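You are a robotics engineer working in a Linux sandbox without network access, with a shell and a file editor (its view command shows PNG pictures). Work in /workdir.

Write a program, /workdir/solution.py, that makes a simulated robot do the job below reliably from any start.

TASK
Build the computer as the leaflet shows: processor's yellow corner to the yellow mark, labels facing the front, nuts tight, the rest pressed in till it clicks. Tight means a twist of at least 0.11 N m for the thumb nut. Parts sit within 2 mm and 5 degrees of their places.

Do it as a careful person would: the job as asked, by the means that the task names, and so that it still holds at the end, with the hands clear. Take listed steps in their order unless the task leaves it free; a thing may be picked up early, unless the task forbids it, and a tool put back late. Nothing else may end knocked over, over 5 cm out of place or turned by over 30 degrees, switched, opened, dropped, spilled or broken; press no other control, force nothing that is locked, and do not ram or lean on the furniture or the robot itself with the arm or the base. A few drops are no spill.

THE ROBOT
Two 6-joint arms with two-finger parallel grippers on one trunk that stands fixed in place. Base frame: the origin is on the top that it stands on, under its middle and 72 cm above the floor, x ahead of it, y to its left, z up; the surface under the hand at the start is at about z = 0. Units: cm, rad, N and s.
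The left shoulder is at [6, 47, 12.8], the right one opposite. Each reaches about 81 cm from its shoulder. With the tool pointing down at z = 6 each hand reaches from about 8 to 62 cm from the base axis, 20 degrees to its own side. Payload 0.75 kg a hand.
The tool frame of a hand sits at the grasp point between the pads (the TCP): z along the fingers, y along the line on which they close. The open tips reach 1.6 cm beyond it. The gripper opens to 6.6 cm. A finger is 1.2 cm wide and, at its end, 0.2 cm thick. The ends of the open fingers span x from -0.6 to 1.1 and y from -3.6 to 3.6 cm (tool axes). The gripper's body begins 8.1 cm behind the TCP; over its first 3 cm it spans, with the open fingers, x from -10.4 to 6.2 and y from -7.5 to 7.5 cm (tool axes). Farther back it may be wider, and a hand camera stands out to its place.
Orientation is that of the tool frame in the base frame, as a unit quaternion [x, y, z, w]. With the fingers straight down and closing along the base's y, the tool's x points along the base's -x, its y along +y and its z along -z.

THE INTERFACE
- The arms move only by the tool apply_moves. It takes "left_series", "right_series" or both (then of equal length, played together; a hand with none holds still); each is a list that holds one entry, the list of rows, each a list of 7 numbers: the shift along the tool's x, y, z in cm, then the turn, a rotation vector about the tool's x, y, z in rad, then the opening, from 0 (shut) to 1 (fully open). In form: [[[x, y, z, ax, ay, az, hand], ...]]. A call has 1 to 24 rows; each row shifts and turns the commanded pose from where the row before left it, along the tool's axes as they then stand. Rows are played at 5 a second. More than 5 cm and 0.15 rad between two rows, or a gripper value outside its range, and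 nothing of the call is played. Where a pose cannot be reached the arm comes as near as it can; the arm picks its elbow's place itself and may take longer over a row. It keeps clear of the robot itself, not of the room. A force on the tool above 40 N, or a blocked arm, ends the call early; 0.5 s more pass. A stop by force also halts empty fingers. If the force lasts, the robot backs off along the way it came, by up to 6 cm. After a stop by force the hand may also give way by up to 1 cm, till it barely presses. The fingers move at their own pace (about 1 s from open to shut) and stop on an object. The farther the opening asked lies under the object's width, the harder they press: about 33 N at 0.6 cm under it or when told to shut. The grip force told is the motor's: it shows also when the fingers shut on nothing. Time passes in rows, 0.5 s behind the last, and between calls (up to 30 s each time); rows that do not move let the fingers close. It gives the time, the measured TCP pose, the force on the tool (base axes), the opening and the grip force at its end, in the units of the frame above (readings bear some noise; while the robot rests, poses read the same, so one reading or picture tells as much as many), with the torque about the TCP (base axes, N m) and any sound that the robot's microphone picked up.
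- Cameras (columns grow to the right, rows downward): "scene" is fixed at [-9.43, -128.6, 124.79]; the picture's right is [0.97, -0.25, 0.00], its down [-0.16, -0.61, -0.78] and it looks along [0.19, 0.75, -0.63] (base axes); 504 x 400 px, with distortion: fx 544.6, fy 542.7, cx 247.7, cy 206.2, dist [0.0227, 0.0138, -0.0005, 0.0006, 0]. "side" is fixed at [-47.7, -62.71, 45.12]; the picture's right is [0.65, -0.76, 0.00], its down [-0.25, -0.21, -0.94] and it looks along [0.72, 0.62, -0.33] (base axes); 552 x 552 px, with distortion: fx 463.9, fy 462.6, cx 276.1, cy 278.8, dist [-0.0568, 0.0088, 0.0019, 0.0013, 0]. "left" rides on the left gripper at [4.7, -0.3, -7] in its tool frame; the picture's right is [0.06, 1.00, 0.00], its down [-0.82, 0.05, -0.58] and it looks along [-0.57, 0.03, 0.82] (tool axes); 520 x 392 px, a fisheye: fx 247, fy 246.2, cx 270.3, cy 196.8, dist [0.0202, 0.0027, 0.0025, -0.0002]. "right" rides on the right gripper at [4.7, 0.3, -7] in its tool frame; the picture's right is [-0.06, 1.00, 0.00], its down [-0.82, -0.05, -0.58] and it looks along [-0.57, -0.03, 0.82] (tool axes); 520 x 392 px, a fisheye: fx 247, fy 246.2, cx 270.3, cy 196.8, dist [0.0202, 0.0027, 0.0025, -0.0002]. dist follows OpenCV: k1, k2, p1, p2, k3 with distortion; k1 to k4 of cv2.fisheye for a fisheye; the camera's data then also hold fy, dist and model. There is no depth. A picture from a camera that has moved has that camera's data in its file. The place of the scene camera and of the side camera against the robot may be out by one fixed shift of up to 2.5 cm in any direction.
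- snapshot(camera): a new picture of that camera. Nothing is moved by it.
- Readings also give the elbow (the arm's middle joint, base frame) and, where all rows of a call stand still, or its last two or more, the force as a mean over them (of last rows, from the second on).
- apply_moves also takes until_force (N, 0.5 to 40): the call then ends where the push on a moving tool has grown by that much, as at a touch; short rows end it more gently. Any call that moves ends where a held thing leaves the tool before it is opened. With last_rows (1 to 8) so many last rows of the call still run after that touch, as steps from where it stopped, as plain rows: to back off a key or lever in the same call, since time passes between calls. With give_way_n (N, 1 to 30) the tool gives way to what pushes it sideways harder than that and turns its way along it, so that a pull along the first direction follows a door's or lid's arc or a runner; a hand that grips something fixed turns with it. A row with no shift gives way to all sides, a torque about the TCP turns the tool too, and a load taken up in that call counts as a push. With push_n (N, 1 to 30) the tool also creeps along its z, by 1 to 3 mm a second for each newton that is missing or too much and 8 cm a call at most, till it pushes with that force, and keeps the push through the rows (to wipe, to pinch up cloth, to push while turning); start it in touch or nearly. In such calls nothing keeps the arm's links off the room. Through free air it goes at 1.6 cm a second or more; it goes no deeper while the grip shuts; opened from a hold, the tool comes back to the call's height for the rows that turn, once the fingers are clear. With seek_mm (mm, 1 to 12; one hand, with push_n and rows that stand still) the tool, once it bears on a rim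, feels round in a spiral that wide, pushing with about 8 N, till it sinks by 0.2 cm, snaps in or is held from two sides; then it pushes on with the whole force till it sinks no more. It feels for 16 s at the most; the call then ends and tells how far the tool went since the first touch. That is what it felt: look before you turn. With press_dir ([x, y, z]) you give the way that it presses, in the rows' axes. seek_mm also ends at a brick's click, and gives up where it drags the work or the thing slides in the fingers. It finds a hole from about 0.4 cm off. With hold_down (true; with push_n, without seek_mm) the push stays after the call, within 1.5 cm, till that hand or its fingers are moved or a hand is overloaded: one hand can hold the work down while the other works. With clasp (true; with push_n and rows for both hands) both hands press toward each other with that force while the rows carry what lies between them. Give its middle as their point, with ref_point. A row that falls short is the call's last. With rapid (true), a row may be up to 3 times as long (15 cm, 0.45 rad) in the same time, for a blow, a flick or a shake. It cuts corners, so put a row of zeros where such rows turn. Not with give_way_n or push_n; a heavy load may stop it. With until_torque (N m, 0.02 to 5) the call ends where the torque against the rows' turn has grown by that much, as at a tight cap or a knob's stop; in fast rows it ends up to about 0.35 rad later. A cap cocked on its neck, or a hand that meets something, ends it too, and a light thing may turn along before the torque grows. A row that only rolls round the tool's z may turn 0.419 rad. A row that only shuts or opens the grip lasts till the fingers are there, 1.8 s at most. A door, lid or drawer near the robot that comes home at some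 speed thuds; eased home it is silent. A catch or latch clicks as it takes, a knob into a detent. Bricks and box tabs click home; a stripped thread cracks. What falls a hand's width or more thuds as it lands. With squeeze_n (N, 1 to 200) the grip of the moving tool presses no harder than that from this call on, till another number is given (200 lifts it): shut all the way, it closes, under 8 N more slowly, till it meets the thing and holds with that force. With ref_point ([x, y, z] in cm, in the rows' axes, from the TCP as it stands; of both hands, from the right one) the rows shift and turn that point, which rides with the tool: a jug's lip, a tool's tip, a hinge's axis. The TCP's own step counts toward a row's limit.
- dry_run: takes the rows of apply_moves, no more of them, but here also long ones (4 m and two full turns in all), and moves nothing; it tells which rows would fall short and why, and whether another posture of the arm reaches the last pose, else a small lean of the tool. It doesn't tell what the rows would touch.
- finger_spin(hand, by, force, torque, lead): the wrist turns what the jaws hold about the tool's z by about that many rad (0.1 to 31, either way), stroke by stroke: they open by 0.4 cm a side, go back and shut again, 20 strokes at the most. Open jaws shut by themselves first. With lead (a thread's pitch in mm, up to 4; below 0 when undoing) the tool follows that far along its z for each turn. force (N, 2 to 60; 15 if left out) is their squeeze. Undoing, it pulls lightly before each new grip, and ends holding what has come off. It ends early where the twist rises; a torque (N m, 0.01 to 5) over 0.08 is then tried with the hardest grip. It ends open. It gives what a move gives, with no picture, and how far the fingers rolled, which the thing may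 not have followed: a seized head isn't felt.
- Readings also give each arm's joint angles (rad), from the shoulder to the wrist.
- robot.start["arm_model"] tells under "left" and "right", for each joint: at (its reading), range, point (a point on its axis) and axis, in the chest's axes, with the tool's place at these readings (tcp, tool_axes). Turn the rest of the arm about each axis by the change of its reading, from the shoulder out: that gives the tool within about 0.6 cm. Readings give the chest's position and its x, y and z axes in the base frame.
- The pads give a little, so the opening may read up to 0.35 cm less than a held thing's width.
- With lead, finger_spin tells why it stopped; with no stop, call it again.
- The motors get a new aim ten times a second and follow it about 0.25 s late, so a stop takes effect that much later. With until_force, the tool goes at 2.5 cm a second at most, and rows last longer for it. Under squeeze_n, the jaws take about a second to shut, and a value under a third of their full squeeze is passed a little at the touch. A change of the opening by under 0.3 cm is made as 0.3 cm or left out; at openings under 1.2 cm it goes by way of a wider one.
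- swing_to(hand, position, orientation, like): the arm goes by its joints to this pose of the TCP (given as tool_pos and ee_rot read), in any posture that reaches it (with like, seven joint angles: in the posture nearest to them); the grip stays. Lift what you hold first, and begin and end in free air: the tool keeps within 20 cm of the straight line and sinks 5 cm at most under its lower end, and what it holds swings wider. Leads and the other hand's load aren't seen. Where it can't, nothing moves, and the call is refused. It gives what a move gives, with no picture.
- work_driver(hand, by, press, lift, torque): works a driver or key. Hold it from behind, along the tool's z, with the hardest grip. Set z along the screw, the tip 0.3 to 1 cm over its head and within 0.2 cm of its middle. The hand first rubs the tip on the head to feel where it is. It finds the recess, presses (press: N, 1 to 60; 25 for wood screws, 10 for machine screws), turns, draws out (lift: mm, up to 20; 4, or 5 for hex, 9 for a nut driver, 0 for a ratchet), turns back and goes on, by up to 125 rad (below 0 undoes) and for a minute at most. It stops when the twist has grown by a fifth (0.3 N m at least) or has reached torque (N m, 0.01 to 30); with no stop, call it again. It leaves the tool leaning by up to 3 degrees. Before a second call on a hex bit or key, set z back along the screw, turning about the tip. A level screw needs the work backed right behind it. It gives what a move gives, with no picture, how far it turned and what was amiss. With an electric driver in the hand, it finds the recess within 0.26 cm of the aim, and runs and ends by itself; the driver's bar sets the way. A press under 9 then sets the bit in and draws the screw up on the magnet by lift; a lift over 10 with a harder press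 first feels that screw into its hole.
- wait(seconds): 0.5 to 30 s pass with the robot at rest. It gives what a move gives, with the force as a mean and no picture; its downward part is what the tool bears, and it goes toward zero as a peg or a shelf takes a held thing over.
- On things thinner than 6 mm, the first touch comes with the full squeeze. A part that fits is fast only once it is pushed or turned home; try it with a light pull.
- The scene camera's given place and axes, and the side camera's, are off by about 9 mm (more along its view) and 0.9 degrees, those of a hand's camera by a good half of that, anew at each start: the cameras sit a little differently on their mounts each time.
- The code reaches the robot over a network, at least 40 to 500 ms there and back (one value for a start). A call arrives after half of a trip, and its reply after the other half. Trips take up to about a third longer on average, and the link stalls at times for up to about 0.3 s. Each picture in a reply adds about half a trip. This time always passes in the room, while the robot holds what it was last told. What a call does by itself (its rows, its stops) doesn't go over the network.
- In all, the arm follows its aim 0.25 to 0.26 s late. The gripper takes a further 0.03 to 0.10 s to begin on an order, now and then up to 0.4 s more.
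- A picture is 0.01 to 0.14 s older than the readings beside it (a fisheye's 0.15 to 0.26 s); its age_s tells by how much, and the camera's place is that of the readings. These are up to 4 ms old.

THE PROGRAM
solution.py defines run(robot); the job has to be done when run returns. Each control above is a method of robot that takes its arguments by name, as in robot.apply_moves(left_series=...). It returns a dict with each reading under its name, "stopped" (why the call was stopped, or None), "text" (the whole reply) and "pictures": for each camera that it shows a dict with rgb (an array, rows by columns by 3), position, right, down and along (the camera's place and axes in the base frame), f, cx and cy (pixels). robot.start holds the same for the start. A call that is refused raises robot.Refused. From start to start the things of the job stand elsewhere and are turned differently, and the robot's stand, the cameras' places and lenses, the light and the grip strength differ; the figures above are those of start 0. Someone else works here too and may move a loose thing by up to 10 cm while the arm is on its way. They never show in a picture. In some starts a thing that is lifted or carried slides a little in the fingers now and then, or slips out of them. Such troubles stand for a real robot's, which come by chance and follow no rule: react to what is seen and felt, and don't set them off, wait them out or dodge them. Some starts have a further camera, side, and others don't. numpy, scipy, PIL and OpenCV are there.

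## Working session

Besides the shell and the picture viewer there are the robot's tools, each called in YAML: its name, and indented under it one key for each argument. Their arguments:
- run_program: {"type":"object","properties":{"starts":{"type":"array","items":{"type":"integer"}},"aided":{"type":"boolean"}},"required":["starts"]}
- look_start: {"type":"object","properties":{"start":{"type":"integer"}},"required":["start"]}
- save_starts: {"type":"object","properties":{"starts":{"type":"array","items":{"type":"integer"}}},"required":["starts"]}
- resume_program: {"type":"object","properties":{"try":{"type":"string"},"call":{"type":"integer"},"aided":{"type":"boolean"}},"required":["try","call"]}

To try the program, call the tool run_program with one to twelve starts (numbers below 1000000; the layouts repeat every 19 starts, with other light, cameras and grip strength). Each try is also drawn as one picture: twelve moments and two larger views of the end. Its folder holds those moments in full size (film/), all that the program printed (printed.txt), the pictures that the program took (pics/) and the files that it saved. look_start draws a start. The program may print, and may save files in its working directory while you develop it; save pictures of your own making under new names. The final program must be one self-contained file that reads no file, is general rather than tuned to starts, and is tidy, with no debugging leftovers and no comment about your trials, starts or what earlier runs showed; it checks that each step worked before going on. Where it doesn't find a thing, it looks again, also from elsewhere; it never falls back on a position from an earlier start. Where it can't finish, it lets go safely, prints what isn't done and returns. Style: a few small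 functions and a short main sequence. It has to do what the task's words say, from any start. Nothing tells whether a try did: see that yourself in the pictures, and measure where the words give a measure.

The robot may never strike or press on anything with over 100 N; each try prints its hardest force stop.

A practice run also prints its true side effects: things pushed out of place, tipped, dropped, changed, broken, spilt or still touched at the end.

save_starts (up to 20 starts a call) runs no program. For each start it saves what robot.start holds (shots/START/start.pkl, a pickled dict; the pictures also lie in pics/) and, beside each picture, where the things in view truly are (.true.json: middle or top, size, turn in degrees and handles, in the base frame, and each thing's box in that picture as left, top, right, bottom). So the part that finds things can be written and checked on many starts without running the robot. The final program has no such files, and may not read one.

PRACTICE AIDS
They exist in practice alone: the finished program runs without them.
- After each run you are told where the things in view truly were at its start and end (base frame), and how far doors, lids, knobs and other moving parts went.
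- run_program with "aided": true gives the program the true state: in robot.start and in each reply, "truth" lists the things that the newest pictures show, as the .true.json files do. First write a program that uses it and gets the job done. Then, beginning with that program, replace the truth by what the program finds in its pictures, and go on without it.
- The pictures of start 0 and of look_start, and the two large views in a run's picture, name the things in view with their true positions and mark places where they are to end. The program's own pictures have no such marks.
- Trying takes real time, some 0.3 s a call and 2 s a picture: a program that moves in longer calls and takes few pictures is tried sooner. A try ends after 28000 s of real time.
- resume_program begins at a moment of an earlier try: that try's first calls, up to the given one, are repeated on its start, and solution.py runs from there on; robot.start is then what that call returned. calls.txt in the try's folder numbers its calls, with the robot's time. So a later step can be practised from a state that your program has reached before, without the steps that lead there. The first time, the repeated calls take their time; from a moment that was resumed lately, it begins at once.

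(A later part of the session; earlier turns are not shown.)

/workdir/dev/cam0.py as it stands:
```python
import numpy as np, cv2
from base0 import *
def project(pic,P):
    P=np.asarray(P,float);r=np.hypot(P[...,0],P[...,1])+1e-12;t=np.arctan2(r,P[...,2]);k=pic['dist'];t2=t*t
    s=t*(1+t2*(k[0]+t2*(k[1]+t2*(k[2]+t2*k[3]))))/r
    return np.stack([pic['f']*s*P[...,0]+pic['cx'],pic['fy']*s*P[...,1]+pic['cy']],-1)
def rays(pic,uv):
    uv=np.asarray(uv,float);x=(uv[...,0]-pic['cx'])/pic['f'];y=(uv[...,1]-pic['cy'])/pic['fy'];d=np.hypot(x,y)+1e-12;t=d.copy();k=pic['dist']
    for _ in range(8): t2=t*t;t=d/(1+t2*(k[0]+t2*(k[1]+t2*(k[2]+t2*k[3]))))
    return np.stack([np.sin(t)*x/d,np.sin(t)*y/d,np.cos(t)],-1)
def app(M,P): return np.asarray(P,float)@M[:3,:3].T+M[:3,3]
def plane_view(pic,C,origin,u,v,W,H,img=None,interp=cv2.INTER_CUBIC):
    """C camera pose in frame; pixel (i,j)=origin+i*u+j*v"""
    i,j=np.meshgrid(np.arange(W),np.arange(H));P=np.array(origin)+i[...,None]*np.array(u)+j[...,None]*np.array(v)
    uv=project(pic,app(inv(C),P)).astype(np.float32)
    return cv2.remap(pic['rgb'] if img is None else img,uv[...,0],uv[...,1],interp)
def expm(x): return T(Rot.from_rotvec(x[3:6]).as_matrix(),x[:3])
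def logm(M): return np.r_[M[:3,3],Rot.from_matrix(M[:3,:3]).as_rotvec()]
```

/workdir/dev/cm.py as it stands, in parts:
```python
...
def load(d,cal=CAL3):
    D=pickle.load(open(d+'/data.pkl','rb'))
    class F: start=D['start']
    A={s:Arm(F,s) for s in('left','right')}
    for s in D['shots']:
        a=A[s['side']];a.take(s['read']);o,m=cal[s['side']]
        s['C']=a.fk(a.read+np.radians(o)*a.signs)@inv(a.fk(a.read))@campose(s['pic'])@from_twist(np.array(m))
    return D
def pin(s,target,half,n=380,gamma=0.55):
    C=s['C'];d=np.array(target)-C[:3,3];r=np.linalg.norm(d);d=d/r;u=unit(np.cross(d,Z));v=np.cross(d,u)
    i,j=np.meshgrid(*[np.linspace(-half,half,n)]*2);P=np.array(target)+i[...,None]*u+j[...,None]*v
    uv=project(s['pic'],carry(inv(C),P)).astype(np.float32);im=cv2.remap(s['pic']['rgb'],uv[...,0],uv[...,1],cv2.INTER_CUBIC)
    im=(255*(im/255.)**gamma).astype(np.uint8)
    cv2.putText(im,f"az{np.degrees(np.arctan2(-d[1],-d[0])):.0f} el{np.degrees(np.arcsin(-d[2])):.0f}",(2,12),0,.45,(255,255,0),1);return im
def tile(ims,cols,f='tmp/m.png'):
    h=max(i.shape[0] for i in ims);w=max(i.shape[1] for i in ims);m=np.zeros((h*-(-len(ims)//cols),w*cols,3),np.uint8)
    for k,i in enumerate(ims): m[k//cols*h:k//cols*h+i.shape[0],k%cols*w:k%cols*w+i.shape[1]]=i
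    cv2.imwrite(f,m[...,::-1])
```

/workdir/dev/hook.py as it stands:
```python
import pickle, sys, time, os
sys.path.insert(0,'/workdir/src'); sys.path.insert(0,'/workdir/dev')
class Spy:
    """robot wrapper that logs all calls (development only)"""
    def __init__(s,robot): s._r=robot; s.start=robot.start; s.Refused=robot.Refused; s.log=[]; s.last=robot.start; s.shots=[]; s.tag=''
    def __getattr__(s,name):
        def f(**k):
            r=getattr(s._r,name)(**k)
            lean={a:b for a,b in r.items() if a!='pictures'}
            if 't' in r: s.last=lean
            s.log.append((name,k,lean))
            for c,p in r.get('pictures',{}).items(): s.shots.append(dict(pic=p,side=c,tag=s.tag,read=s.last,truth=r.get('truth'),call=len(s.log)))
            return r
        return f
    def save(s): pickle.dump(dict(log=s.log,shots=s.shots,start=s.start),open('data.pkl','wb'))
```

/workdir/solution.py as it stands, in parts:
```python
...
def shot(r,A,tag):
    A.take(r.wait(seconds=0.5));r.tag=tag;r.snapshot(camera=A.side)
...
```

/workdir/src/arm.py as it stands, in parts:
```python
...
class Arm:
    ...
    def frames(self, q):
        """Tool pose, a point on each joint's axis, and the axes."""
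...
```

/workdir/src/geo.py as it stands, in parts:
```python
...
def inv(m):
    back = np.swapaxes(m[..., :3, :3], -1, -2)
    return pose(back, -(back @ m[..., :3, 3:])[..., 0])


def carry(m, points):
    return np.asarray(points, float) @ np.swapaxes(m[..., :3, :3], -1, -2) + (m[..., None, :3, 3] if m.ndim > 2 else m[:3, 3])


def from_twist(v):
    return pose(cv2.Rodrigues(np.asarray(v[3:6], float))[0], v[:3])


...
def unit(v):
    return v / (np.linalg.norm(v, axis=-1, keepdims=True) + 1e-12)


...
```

View /workdir/tmp/m.png

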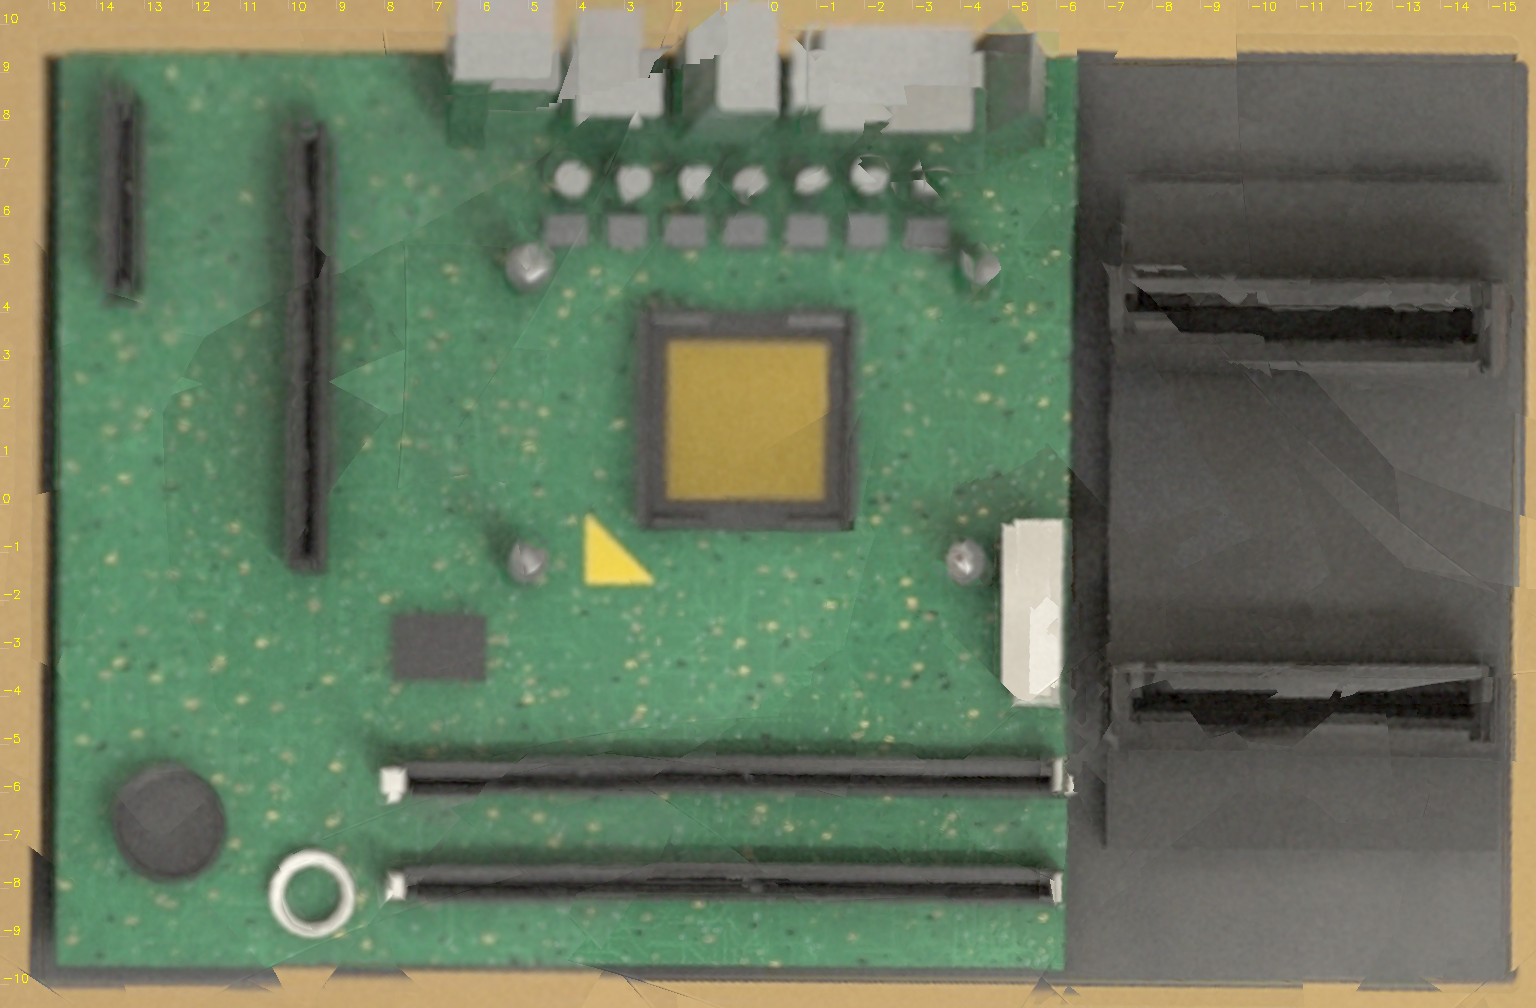

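```bash
cd /workdir; cat > dev/v1.py <<'E'
import sys;sys.path.insert(0,'/workdir/dev')
from cm import *
D=load('runs/007_start3');S=D['shots']+load('runs/004_start3')['shots']
def best(target,n,elmax=50,dmax=30):
    c=[]
    for s in S:
        p=carry(inv(s['C']),target);uv=project(s['pic'],p);d=np.array(target)-s['C'][:3,3];r=np.linalg.norm(d)
        if p[2]>0 and 30<uv[0]<490 and 20<uv[1]<372 and r<dmax and np.degrees(np.arcsin(-d[2]/r))<elmax and not(uv[1]<260 and abs(uv[0]-265)>60): c.append((s,d/r,r))
    V=np.array([x[1] for x in c]);w=1/np.array([x[2] for x in c])**2;sel=[int(np.argmax(w))]
    while len(sel)<min(n,len(c)): sel.append(int(np.argmax(np.min(np.linalg.norm(V[:,None]-V[sel],axis=-1),1)*w)))
    return [c[i][0] for i in sel]
if __name__=='__main__':
    ims=[]
    for t,h in(((33.8,-7,3),7),((40,4.5,3.2),6),((26.5,14,2.6),3)):
        ims+=[pin(s,t,h,400) for s in best(t,4)]
    tile(ims,4)
E
python3 dev/v1.py
```

```text
(no output)
```

View /workdir/tmp/m.png

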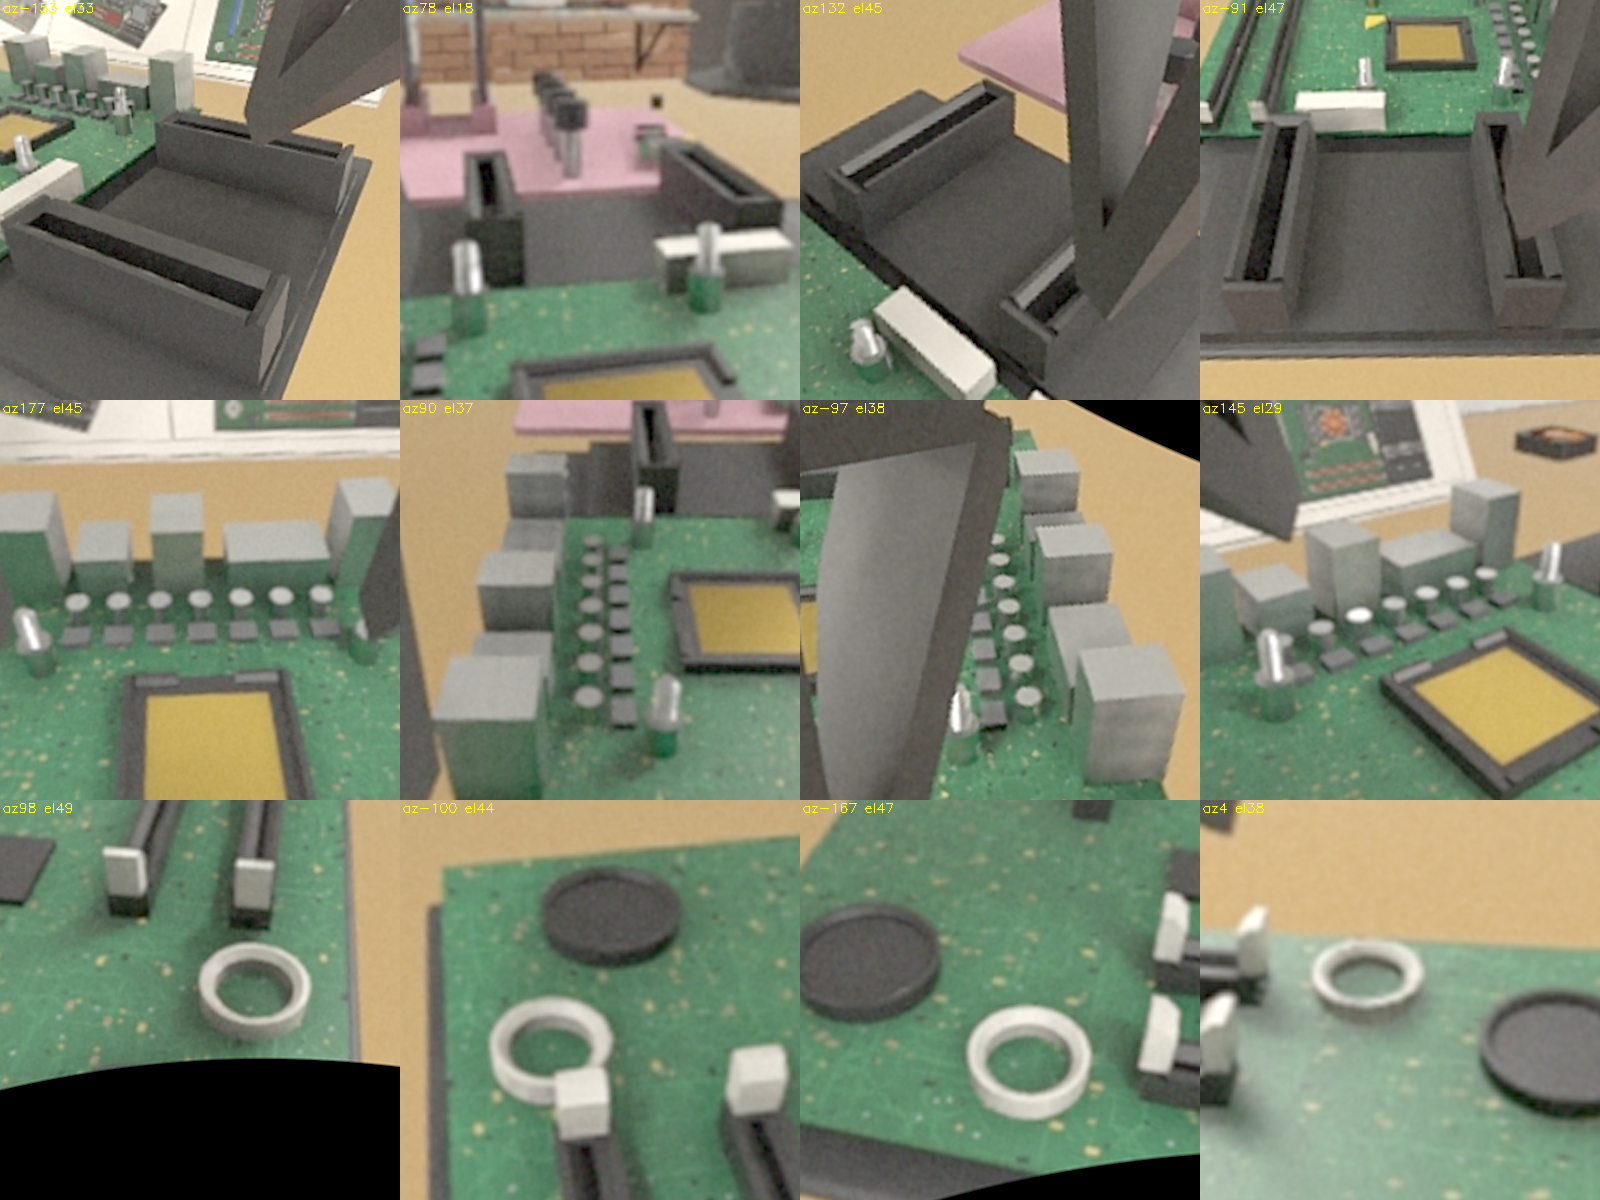

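```bash
cd /workdir; cat > dev/v2.py <<'E'
from v1 import *
ims=[]
for t,h in(((8,-21.2,1.8),6.5),((26.8,42.2,1.2),5),((33.7,44.9,4),8.5),((33.3,-22,2.5),6.5)):
    ims+=[pin(s,t,h,380) for s in best(t,4,85)]
tile(ims,4)
E
python3 dev/v2.py
```

```text
(no output)
```

View /workdir/tmp/m.png

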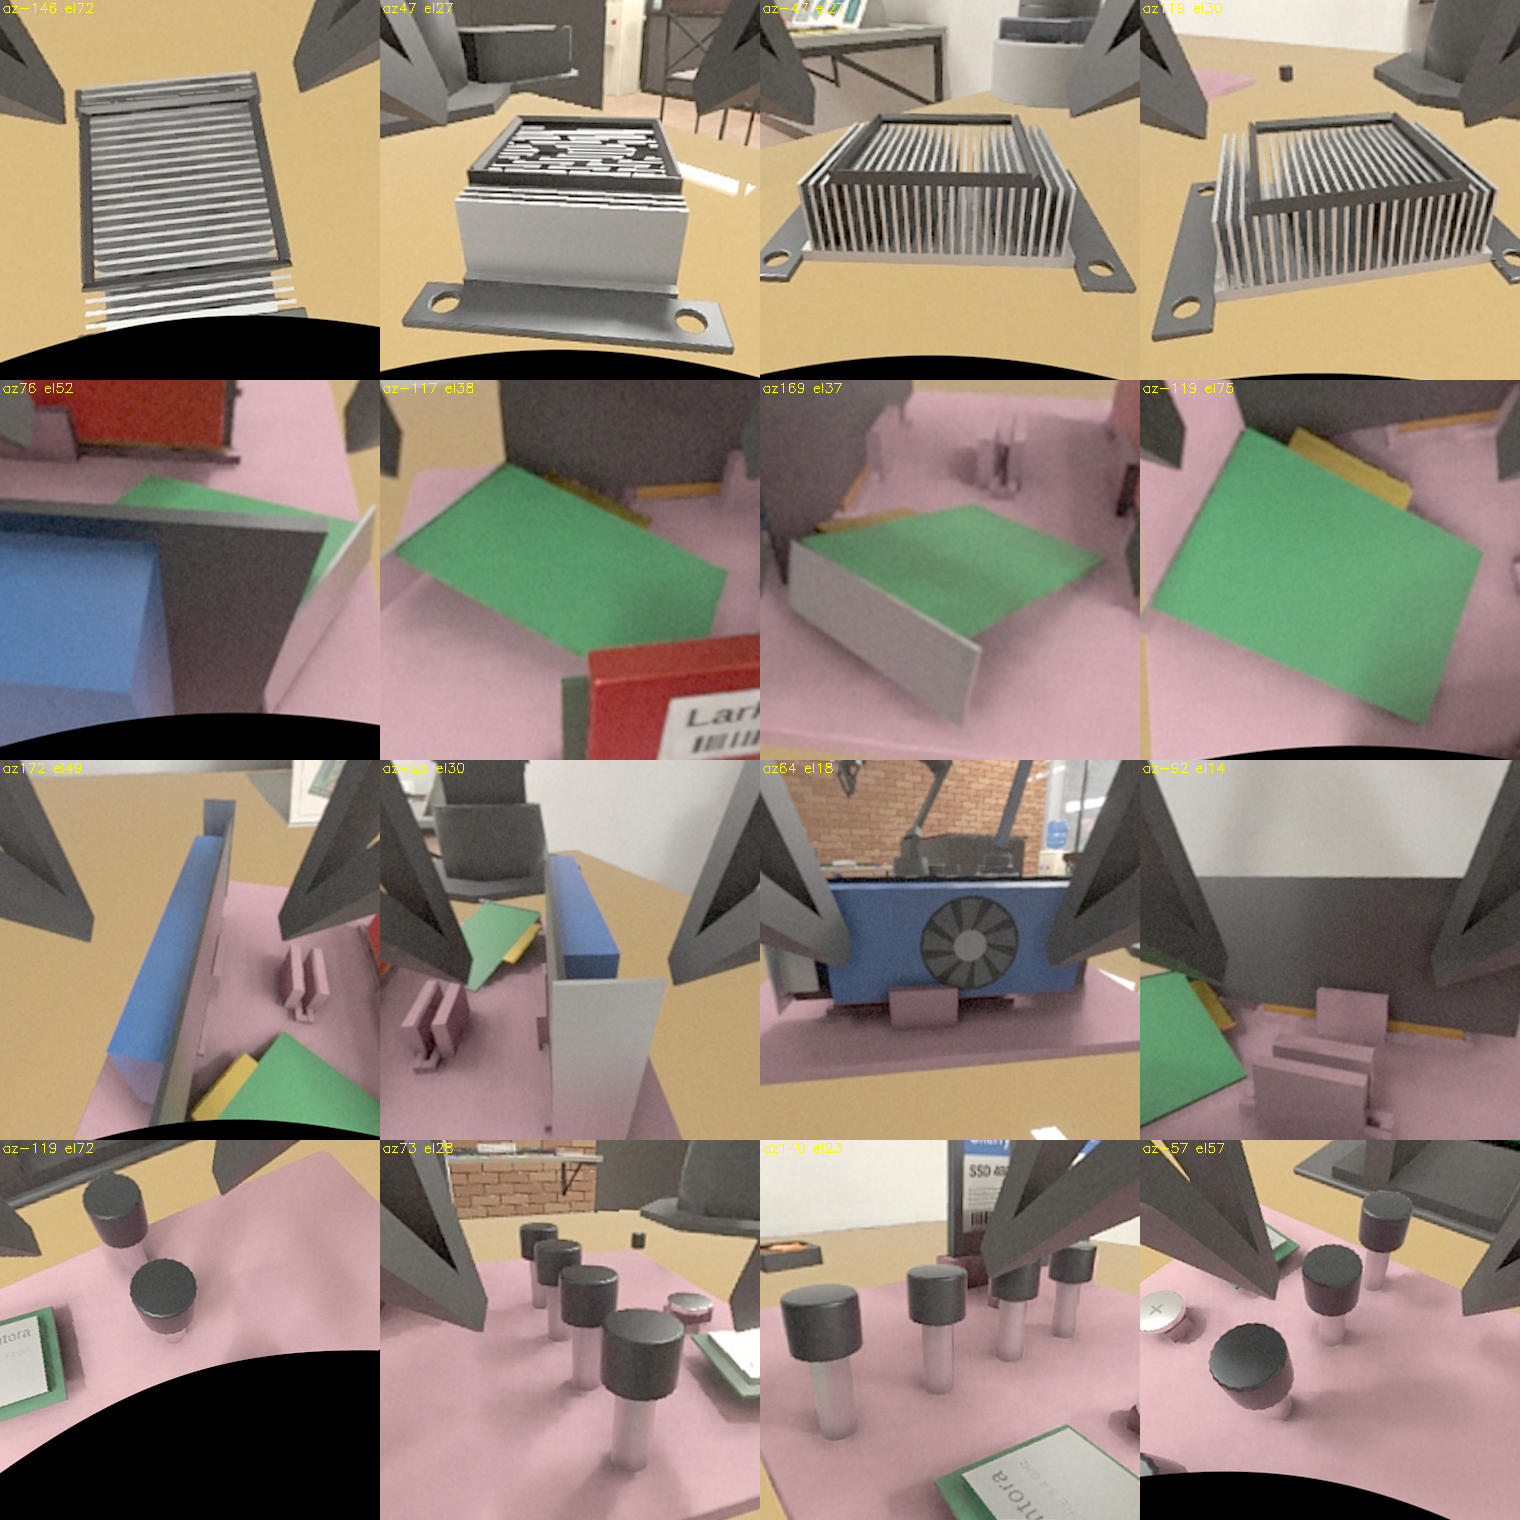

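```bash
cd /workdir; cat > src/solid.py <<'E'
from geo import *
from scipy.spatial import ConvexHull


# ---------------------------------------------------------------- shapes, made of convex solids

# colour under the usual light; spread of its brightness and of its tint (log units)
MATERIALS = dict(
    unknown=((110, 105, 100), 0.9, 0.35), table=((170, 132, 72), 0.25, 0.06), pink=((165, 115, 125), 0.3, 0.06),
    board=((45, 92, 58), 0.3, 0.12), green=((54, 130, 70), 0.25, 0.10), black=((48, 46, 45), 0.4, 0.06),
    grey=((150, 148, 142), 0.35, 0.05), metal=((130, 128, 122), 0.55, 0.16), white=((195, 192, 182), 0.25, 0.05),
    red=((140, 22, 20), 0.3, 0.2), blue=((45, 85, 150), 0.35, 0.15), orange=((200, 100, 35), 0.4, 0.15),
    gold=((150, 115, 30), 0.3, 0.15), yellow=((225, 185, 40), 0.2, 0.15))
INDEX = {name: i for i, name in enumerate(MATERIALS)}


class Solid:
    def __init__(self, material, points):
        self.material, self.points = material, np.array(points, float)
        planes = ConvexHull(self.points).equations
        self.planes = planes[~np.tril(np.abs(planes[:, None] - planes).max(-1) < 1e-6, -1).any(1)]
        on = np.abs(self.points @ self.planes[:, :3].T + self.planes[:, 3]) < 1e-6
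        self.edges = [(self.points[[i, j]], self.planes[on[i] & on[j], :3][:2])
                      for i, j in np.argwhere(np.triu(on @ on.T.astype(int) >= 2, 1))]

    def moved(self, m):
        return Solid(self.material, carry(m, self.points))


def box(material, x0, x1, y0, y1, z0, z1):
    return Solid(material, list(itertools.product((x0, x1), (y0, y1), (z0, z1))))


def block(material, x, y, long_x, long_y, z0, z1):
    return box(material, x - long_x / 2, x + long_x / 2, y - long_y / 2, y + long_y / 2, z0, z1)


def prism(material, corners, z0, z1):
    return Solid(material, [(x, y, z) for x, y in corners for z in (z0, z1)])


def disc(material, x, y, diameter, z0, z1):
    angles = np.arange(16) * np.pi / 8
    return prism(material, np.c_[np.cos(angles), np.sin(angles)] * diameter * 0.505 + (x, y), z0, z1)


class Shape:
    """Solids that move as one, with points strewn along their edges."""

    def __init__(self, *solids):
        self.solids = solids
        self.materials = np.array([INDEX[s.material] for s in solids])
        self.corners = np.concatenate([s.points for s in solids])
        self.centres = np.array([s.points.mean(0) for s in solids])
        self.radii = np.array([np.linalg.norm(s.points - s.points.mean(0), axis=1).max() for s in solids])
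        most = max(len(s.planes) for s in solids)
        self.planes = np.array([np.resize(s.planes, (most, 4)) for s in solids])
        self.marks = None

    def depth(self, points):
        """How far the points lie outside each solid (at least); below 0 inside."""
        return (np.tensordot(points, self.planes[..., :3], (-1, -1)) + self.planes[..., 3]).max(-1)

    def cast(self, origin, rays):
        """Distance along unit rays to the first solid, and its number."""
        toward = self.centres - origin
        square = (toward ** 2).sum(1) - self.radii ** 2
        ray, solid = np.nonzero(rays @ toward.T > np.where(square > 0, np.sqrt(np.abs(square)), -np.inf))
        slope = (self.planes[solid, :, :3] @ rays[ray, :, None])[..., 0] + 1e-12
        far = -(self.planes[..., :3] @ origin + self.planes[..., 3])[solid] / slope
        enter, leave = np.where(slope < 0, far, 0).max(1), np.where(slope > 0, far, np.inf).min(1)
        hit = np.flatnonzero((enter < leave) & (enter > 0))
        hit = hit[np.argsort(-enter[hit])]
        distance, number = np.full(len(rays), np.inf), np.zeros(len(rays), int)
        distance[ray[hit]], number[ray[hit]] = enter[hit], solid[hit]
        return distance, number

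    def edge_marks(self, step=0.12):
        """Rows of point, direction, both face normals, solid number and a random rank."""
        if self.marks is None:
            rows, random = [], np.random.default_rng(0)
            for number, solid in enumerate(self.solids):
                for (a, b), normals in solid.edges if solid.material != "unknown" else ():
                    count = int(np.linalg.norm(b - a) / step + 1)
                    rank = (np.arange(count) * 0.618 + random.random()) % 1
                    rows.append(np.c_[a + np.outer(np.arange(0.5, count) / count, b - a),
                                      np.tile([*unit(b - a), *normals.ravel(), number], (count, 1)),
                                      rank * count / np.linalg.norm(b - a)])
            self.marks = np.concatenate(rows) if rows else np.zeros((0, 14))
        return self.marks
E
cat > src/vision.py <<'E'
from solid import *


# ---------------------------------------------------------------- pictures

def tone(rgb):
    """Log brightness and two tints."""
    return np.log(np.asarray(rgb, np.float32) + 15) @ np.float32([[1 / 3, 1, -0.5], [1 / 3, -1, -0.5], [1 / 3, 0, 1]])


TONES = tone([m[0] for m in MATERIALS.values()])
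SPREADS = np.float32([(m[1], m[2], m[2]) for m in MATERIALS.values()])


def misfit(tones, material):
    """How unlikely the tones are for a material (negative log likelihood)."""
    off = (((tones - TONES[material]) / SPREADS[material]) ** 2).sum(-1)
    return 3 * np.log1p(off / 5) + np.log(SPREADS[material] / SPREADS[0]).sum(-1)


class Guess:
    """Six numbers under estimation, with their prior spreads (cm and rad)."""

    def __init__(self, *spread):
        self.value, self.spread = np.zeros(6), np.repeat(spread, 6 // len(spread)).astype(float)


def adjoint(m):
    """Turns a twist in the frame m into one in the base frame."""
    out = np.kron(np.eye(2), m[:3, :3])
    out[:3, 3:] = np.cross(m[:3, 3], m[:3, :3].T).T
    return out


class Stance:
    """An arm at the moment of a picture, with the small error that its calibration leaves."""

    def __init__(self, arm):
        self.arm, self.read, self.width, self.error = arm, arm.read, arm.width, Guess(0.06, 0.003)

    def tool(self):
        """The tool's pose, and how each guess moves it."""
        tool, points, axes = self.arm.frames(self.read + self.arm.offset.value)
        links = [(self.arm.offset, np.r_[np.cross(points, axes).T, axes.T]), (self.error, adjoint(tool))]
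        return tool @ from_twist(self.error.value), links


class Shot:
    def __init__(self, picture, side, stances):
        self.side, self.stances, self.lens, self.focus = side, stances, picture, picture["f"]
        self.rgb = picture["rgb"].astype(np.float32) * stances[side].arm.gain

    def camera(self):
        arm = self.stances[self.side].arm
        tool, links = self.stances[self.side].tool()
        camera = tool @ arm.mount @ from_twist(arm.mount_error.value)
        return camera, links + [(arm.mount_error, adjoint(camera))]

    def project(self, points):
        """Pixels of points given in the camera's frame."""
        off = np.hypot(points[..., 0], points[..., 1]) + 1e-9
        angle = np.arctan2(off, points[..., 2])
        scale = angle * np.polyval([*self.lens["dist"][::-1], 1], angle ** 2) / off
        return (points[..., :2] * scale[..., None] * (self.focus, self.lens["fy"]) + (self.lens["cx"], self.lens["cy"])).astype(np.float32)

    def rays(self, pixels):
        flat = (pixels - (self.lens["cx"], self.lens["cy"])) / (self.focus, self.lens["fy"])
        off = angle = np.linalg.norm(flat, axis=-1, keepdims=True) + 1e-9
        for _ in range(5):
            angle = off / np.polyval([*self.lens["dist"][::-1], 1], angle ** 2)
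        return np.concatenate([flat * np.sin(angle) / off, np.cos(angle)], -1)

    def inside(self, pixels, margin=3):
        return np.all((pixels > margin) & (pixels < np.array(self.rgb.shape[1::-1]) - 1 - margin), -1)


def trace(placed, origin, rays):
    """Distance to, and material of, what the rays meet first among (shape, pose) pairs."""
    distance, material = np.full(len(rays), np.inf), np.zeros(len(rays), int)
    for shape, at in placed:
        far, solid = shape.cast((origin - at[:3, 3]) @ at[:3, :3], rays @ at[:3, :3])
        nearer = far < distance
        distance[nearer], material[nearer] = far[nearer], shape.materials[solid[nearer]]
    return distance, material


# ---------------------------------------------------------------- fitting shapes to their outlines in pictures

class Outline:
    """The points of a body's edges that a shot should show as a change of material."""

    def __init__(self, shot, body, placed, spacing):
        self.shot, self.body = shot, body
        shape, camera, at = body.shape, shot.camera()[0], body.place(shot)[0]
        marks, eye = shape.edge_marks(), (camera[:3, 3] - at[:3, 3]) @ at[:3, :3]
        sight = marks[:, :3] - eye
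        pixel = np.linalg.norm(sight, axis=1) / shot.focus
        keep = (sight * marks[:, 6:9]).sum(1) * (sight * marks[:, 9:12]).sum(1) < 0
        keep &= marks[:, 13] * spacing * pixel < np.linalg.norm(np.cross(unit(sight), marks[:, 3:6]), axis=1)
        marks = marks[keep]
        self.marks = marks[shot.inside(shot.project(carry(inv(camera) @ at, marks[:, :3])))]
        points, across = self.in_camera()
        far = np.linalg.norm(points, axis=1)
        rays = unit(unit(points) + np.array([-1.6, -0.05, 1.6])[:, None, None] * across / shot.focus)
        distance, material = (a.reshape(3, -1) for a in trace(placed, camera[:3, 3], rays.reshape(-1, 3) @ camera[:3, :3].T))
        own = shape.materials[self.marks[:, 12].astype(int)]
        keep = (distance[1] > far - 0.12) & (distance[2] > far - 0.3) & (material[0] == own) & (material[2] != own) & (material[2] > 0)
        self.marks, self.inner, self.outer = self.marks[keep], own[keep], material[2, keep]

    def in_camera(self):
        """The points, and the directions that lead out of the solid across the line of sight."""
        m = inv(self.shot.camera()[0]) @ self.body.place(self.shot)[0]
        points = carry(m, self.marks[:, :3])
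        across = unit(np.cross(points, self.marks[:, 3:6] @ m[:3, :3].T))
        centres = carry(m, self.body.shape.centres[self.marks[:, 12].astype(int)])
        return points, across * -np.sign((across * centres).sum(1, keepdims=True))

    def measure(self, reach):
        """Pixels from each point to its edge in the picture (nan: none), and how a twist changes them."""
        points, across = self.in_camera()
        steps = np.arange(-reach - 2, reach + 3)
        pixels = self.shot.project(unit(points)[:, None] + across[:, None] * steps[:, None] / self.shot.focus)
        rgb = cv2.remap(self.shot.rgb, pixels, None, cv2.INTER_LINEAR, borderMode=cv2.BORDER_REPLICATE)
        slope = np.linalg.norm(rgb[:, 2:] - rgb[:, :-2], axis=-1)
        tones = tone(rgb)
        inner, outer = misfit(tones, self.inner[:, None]), misfit(tones, self.outer[:, None])
        before, here, after = slope[:, :-2], slope[:, 1:-1], slope[:, 2:]
        turn_over = (inner - outer)[:, 4:] - (inner - outer)[:, :-4]
        merit = np.log(here + 1) - 0.35 * (inner[:, :-4] + outer[:, 4:]) - 1.5 * (steps[2:-2] / reach) ** 2
        merit[(here < before) | (here < after) | (here < 14) | (turn_over < 1.5) | (inner[:, :-4] + outer[:, 4:] > 5)] = -np.inf
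        best = np.arange(len(points)), merit.argmax(1)
        found = steps[2:-2][best[1]] + 0.5 * (after - before)[best] / ((2 * here - before - after)[best] + 1e-6)
        camera = self.shot.camera()[0]
        push = across @ camera[:3, :3].T * self.shot.focus / np.linalg.norm(points, axis=1, keepdims=True)
        self.found = np.where(np.isfinite(merit[best]), found, np.nan)
        return self.found, np.c_[push, np.cross(carry(camera, points), push)]


def solve(outlines, guesses, reach):
    """One robust Gauss-Newton step of the guesses; gives their covariance."""
    slots = {guess: slice(6 * i, 6 * i + 6) for i, guess in enumerate(guesses)}
    prior = np.concatenate([guess.spread for guess in guesses]) ** -2.0
    values, step, terms = np.concatenate([guess.value for guess in guesses]), np.zeros(len(prior)), []
    for outline in outlines:
        found, slopes = outline.measure(reach)
        chain = np.zeros((6, len(prior)))
        for sign, (_, links) in ((1, outline.body.place(outline.shot)), (-1, outline.shot.camera())):
            for guess, twists in links:
                if guess in slots:
                    chain[:, slots[guess]] += sign * twists
        terms.append((found[np.isfinite(found)], slopes[np.isfinite(found)], chain))
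    for scale in np.array([0.5, 0.35, 0.25, 0.2]) * reach:
        normal, pull = np.diag(prior), -prior * values
        for found, slopes, chain in terms:
            weight = 1 / (1 + ((found - slopes @ (chain @ step)) / scale) ** 2) ** 2 / (1 + scale ** 2)
            normal += chain.T @ (slopes.T * weight @ slopes) @ chain
            pull += chain.T @ (slopes.T @ (weight * found))
        step = np.linalg.solve(normal, pull)
    for guess in guesses:
        guess.value = guess.value + step[slots[guess]]
    return np.linalg.inv(normal)
E
cat > dev/v3.py <<'E'
from v1 import *
D=load('runs/008_start3');ims=[]
F=[s for s in D['shots'] if s['tag']=='finger'];O=[s for s in D['shots'] if s['tag']=='other']
g=lambda im:(255*(im/255.)**.6).astype(np.uint8)
tile([g(s['pic']['rgb']) for s in [F[0],F[4],F[8],O[0],O[2],O[4],O[8],O[11],O[14]]],3)
E
python3 dev/v3.py
```

```text
(no output)
```

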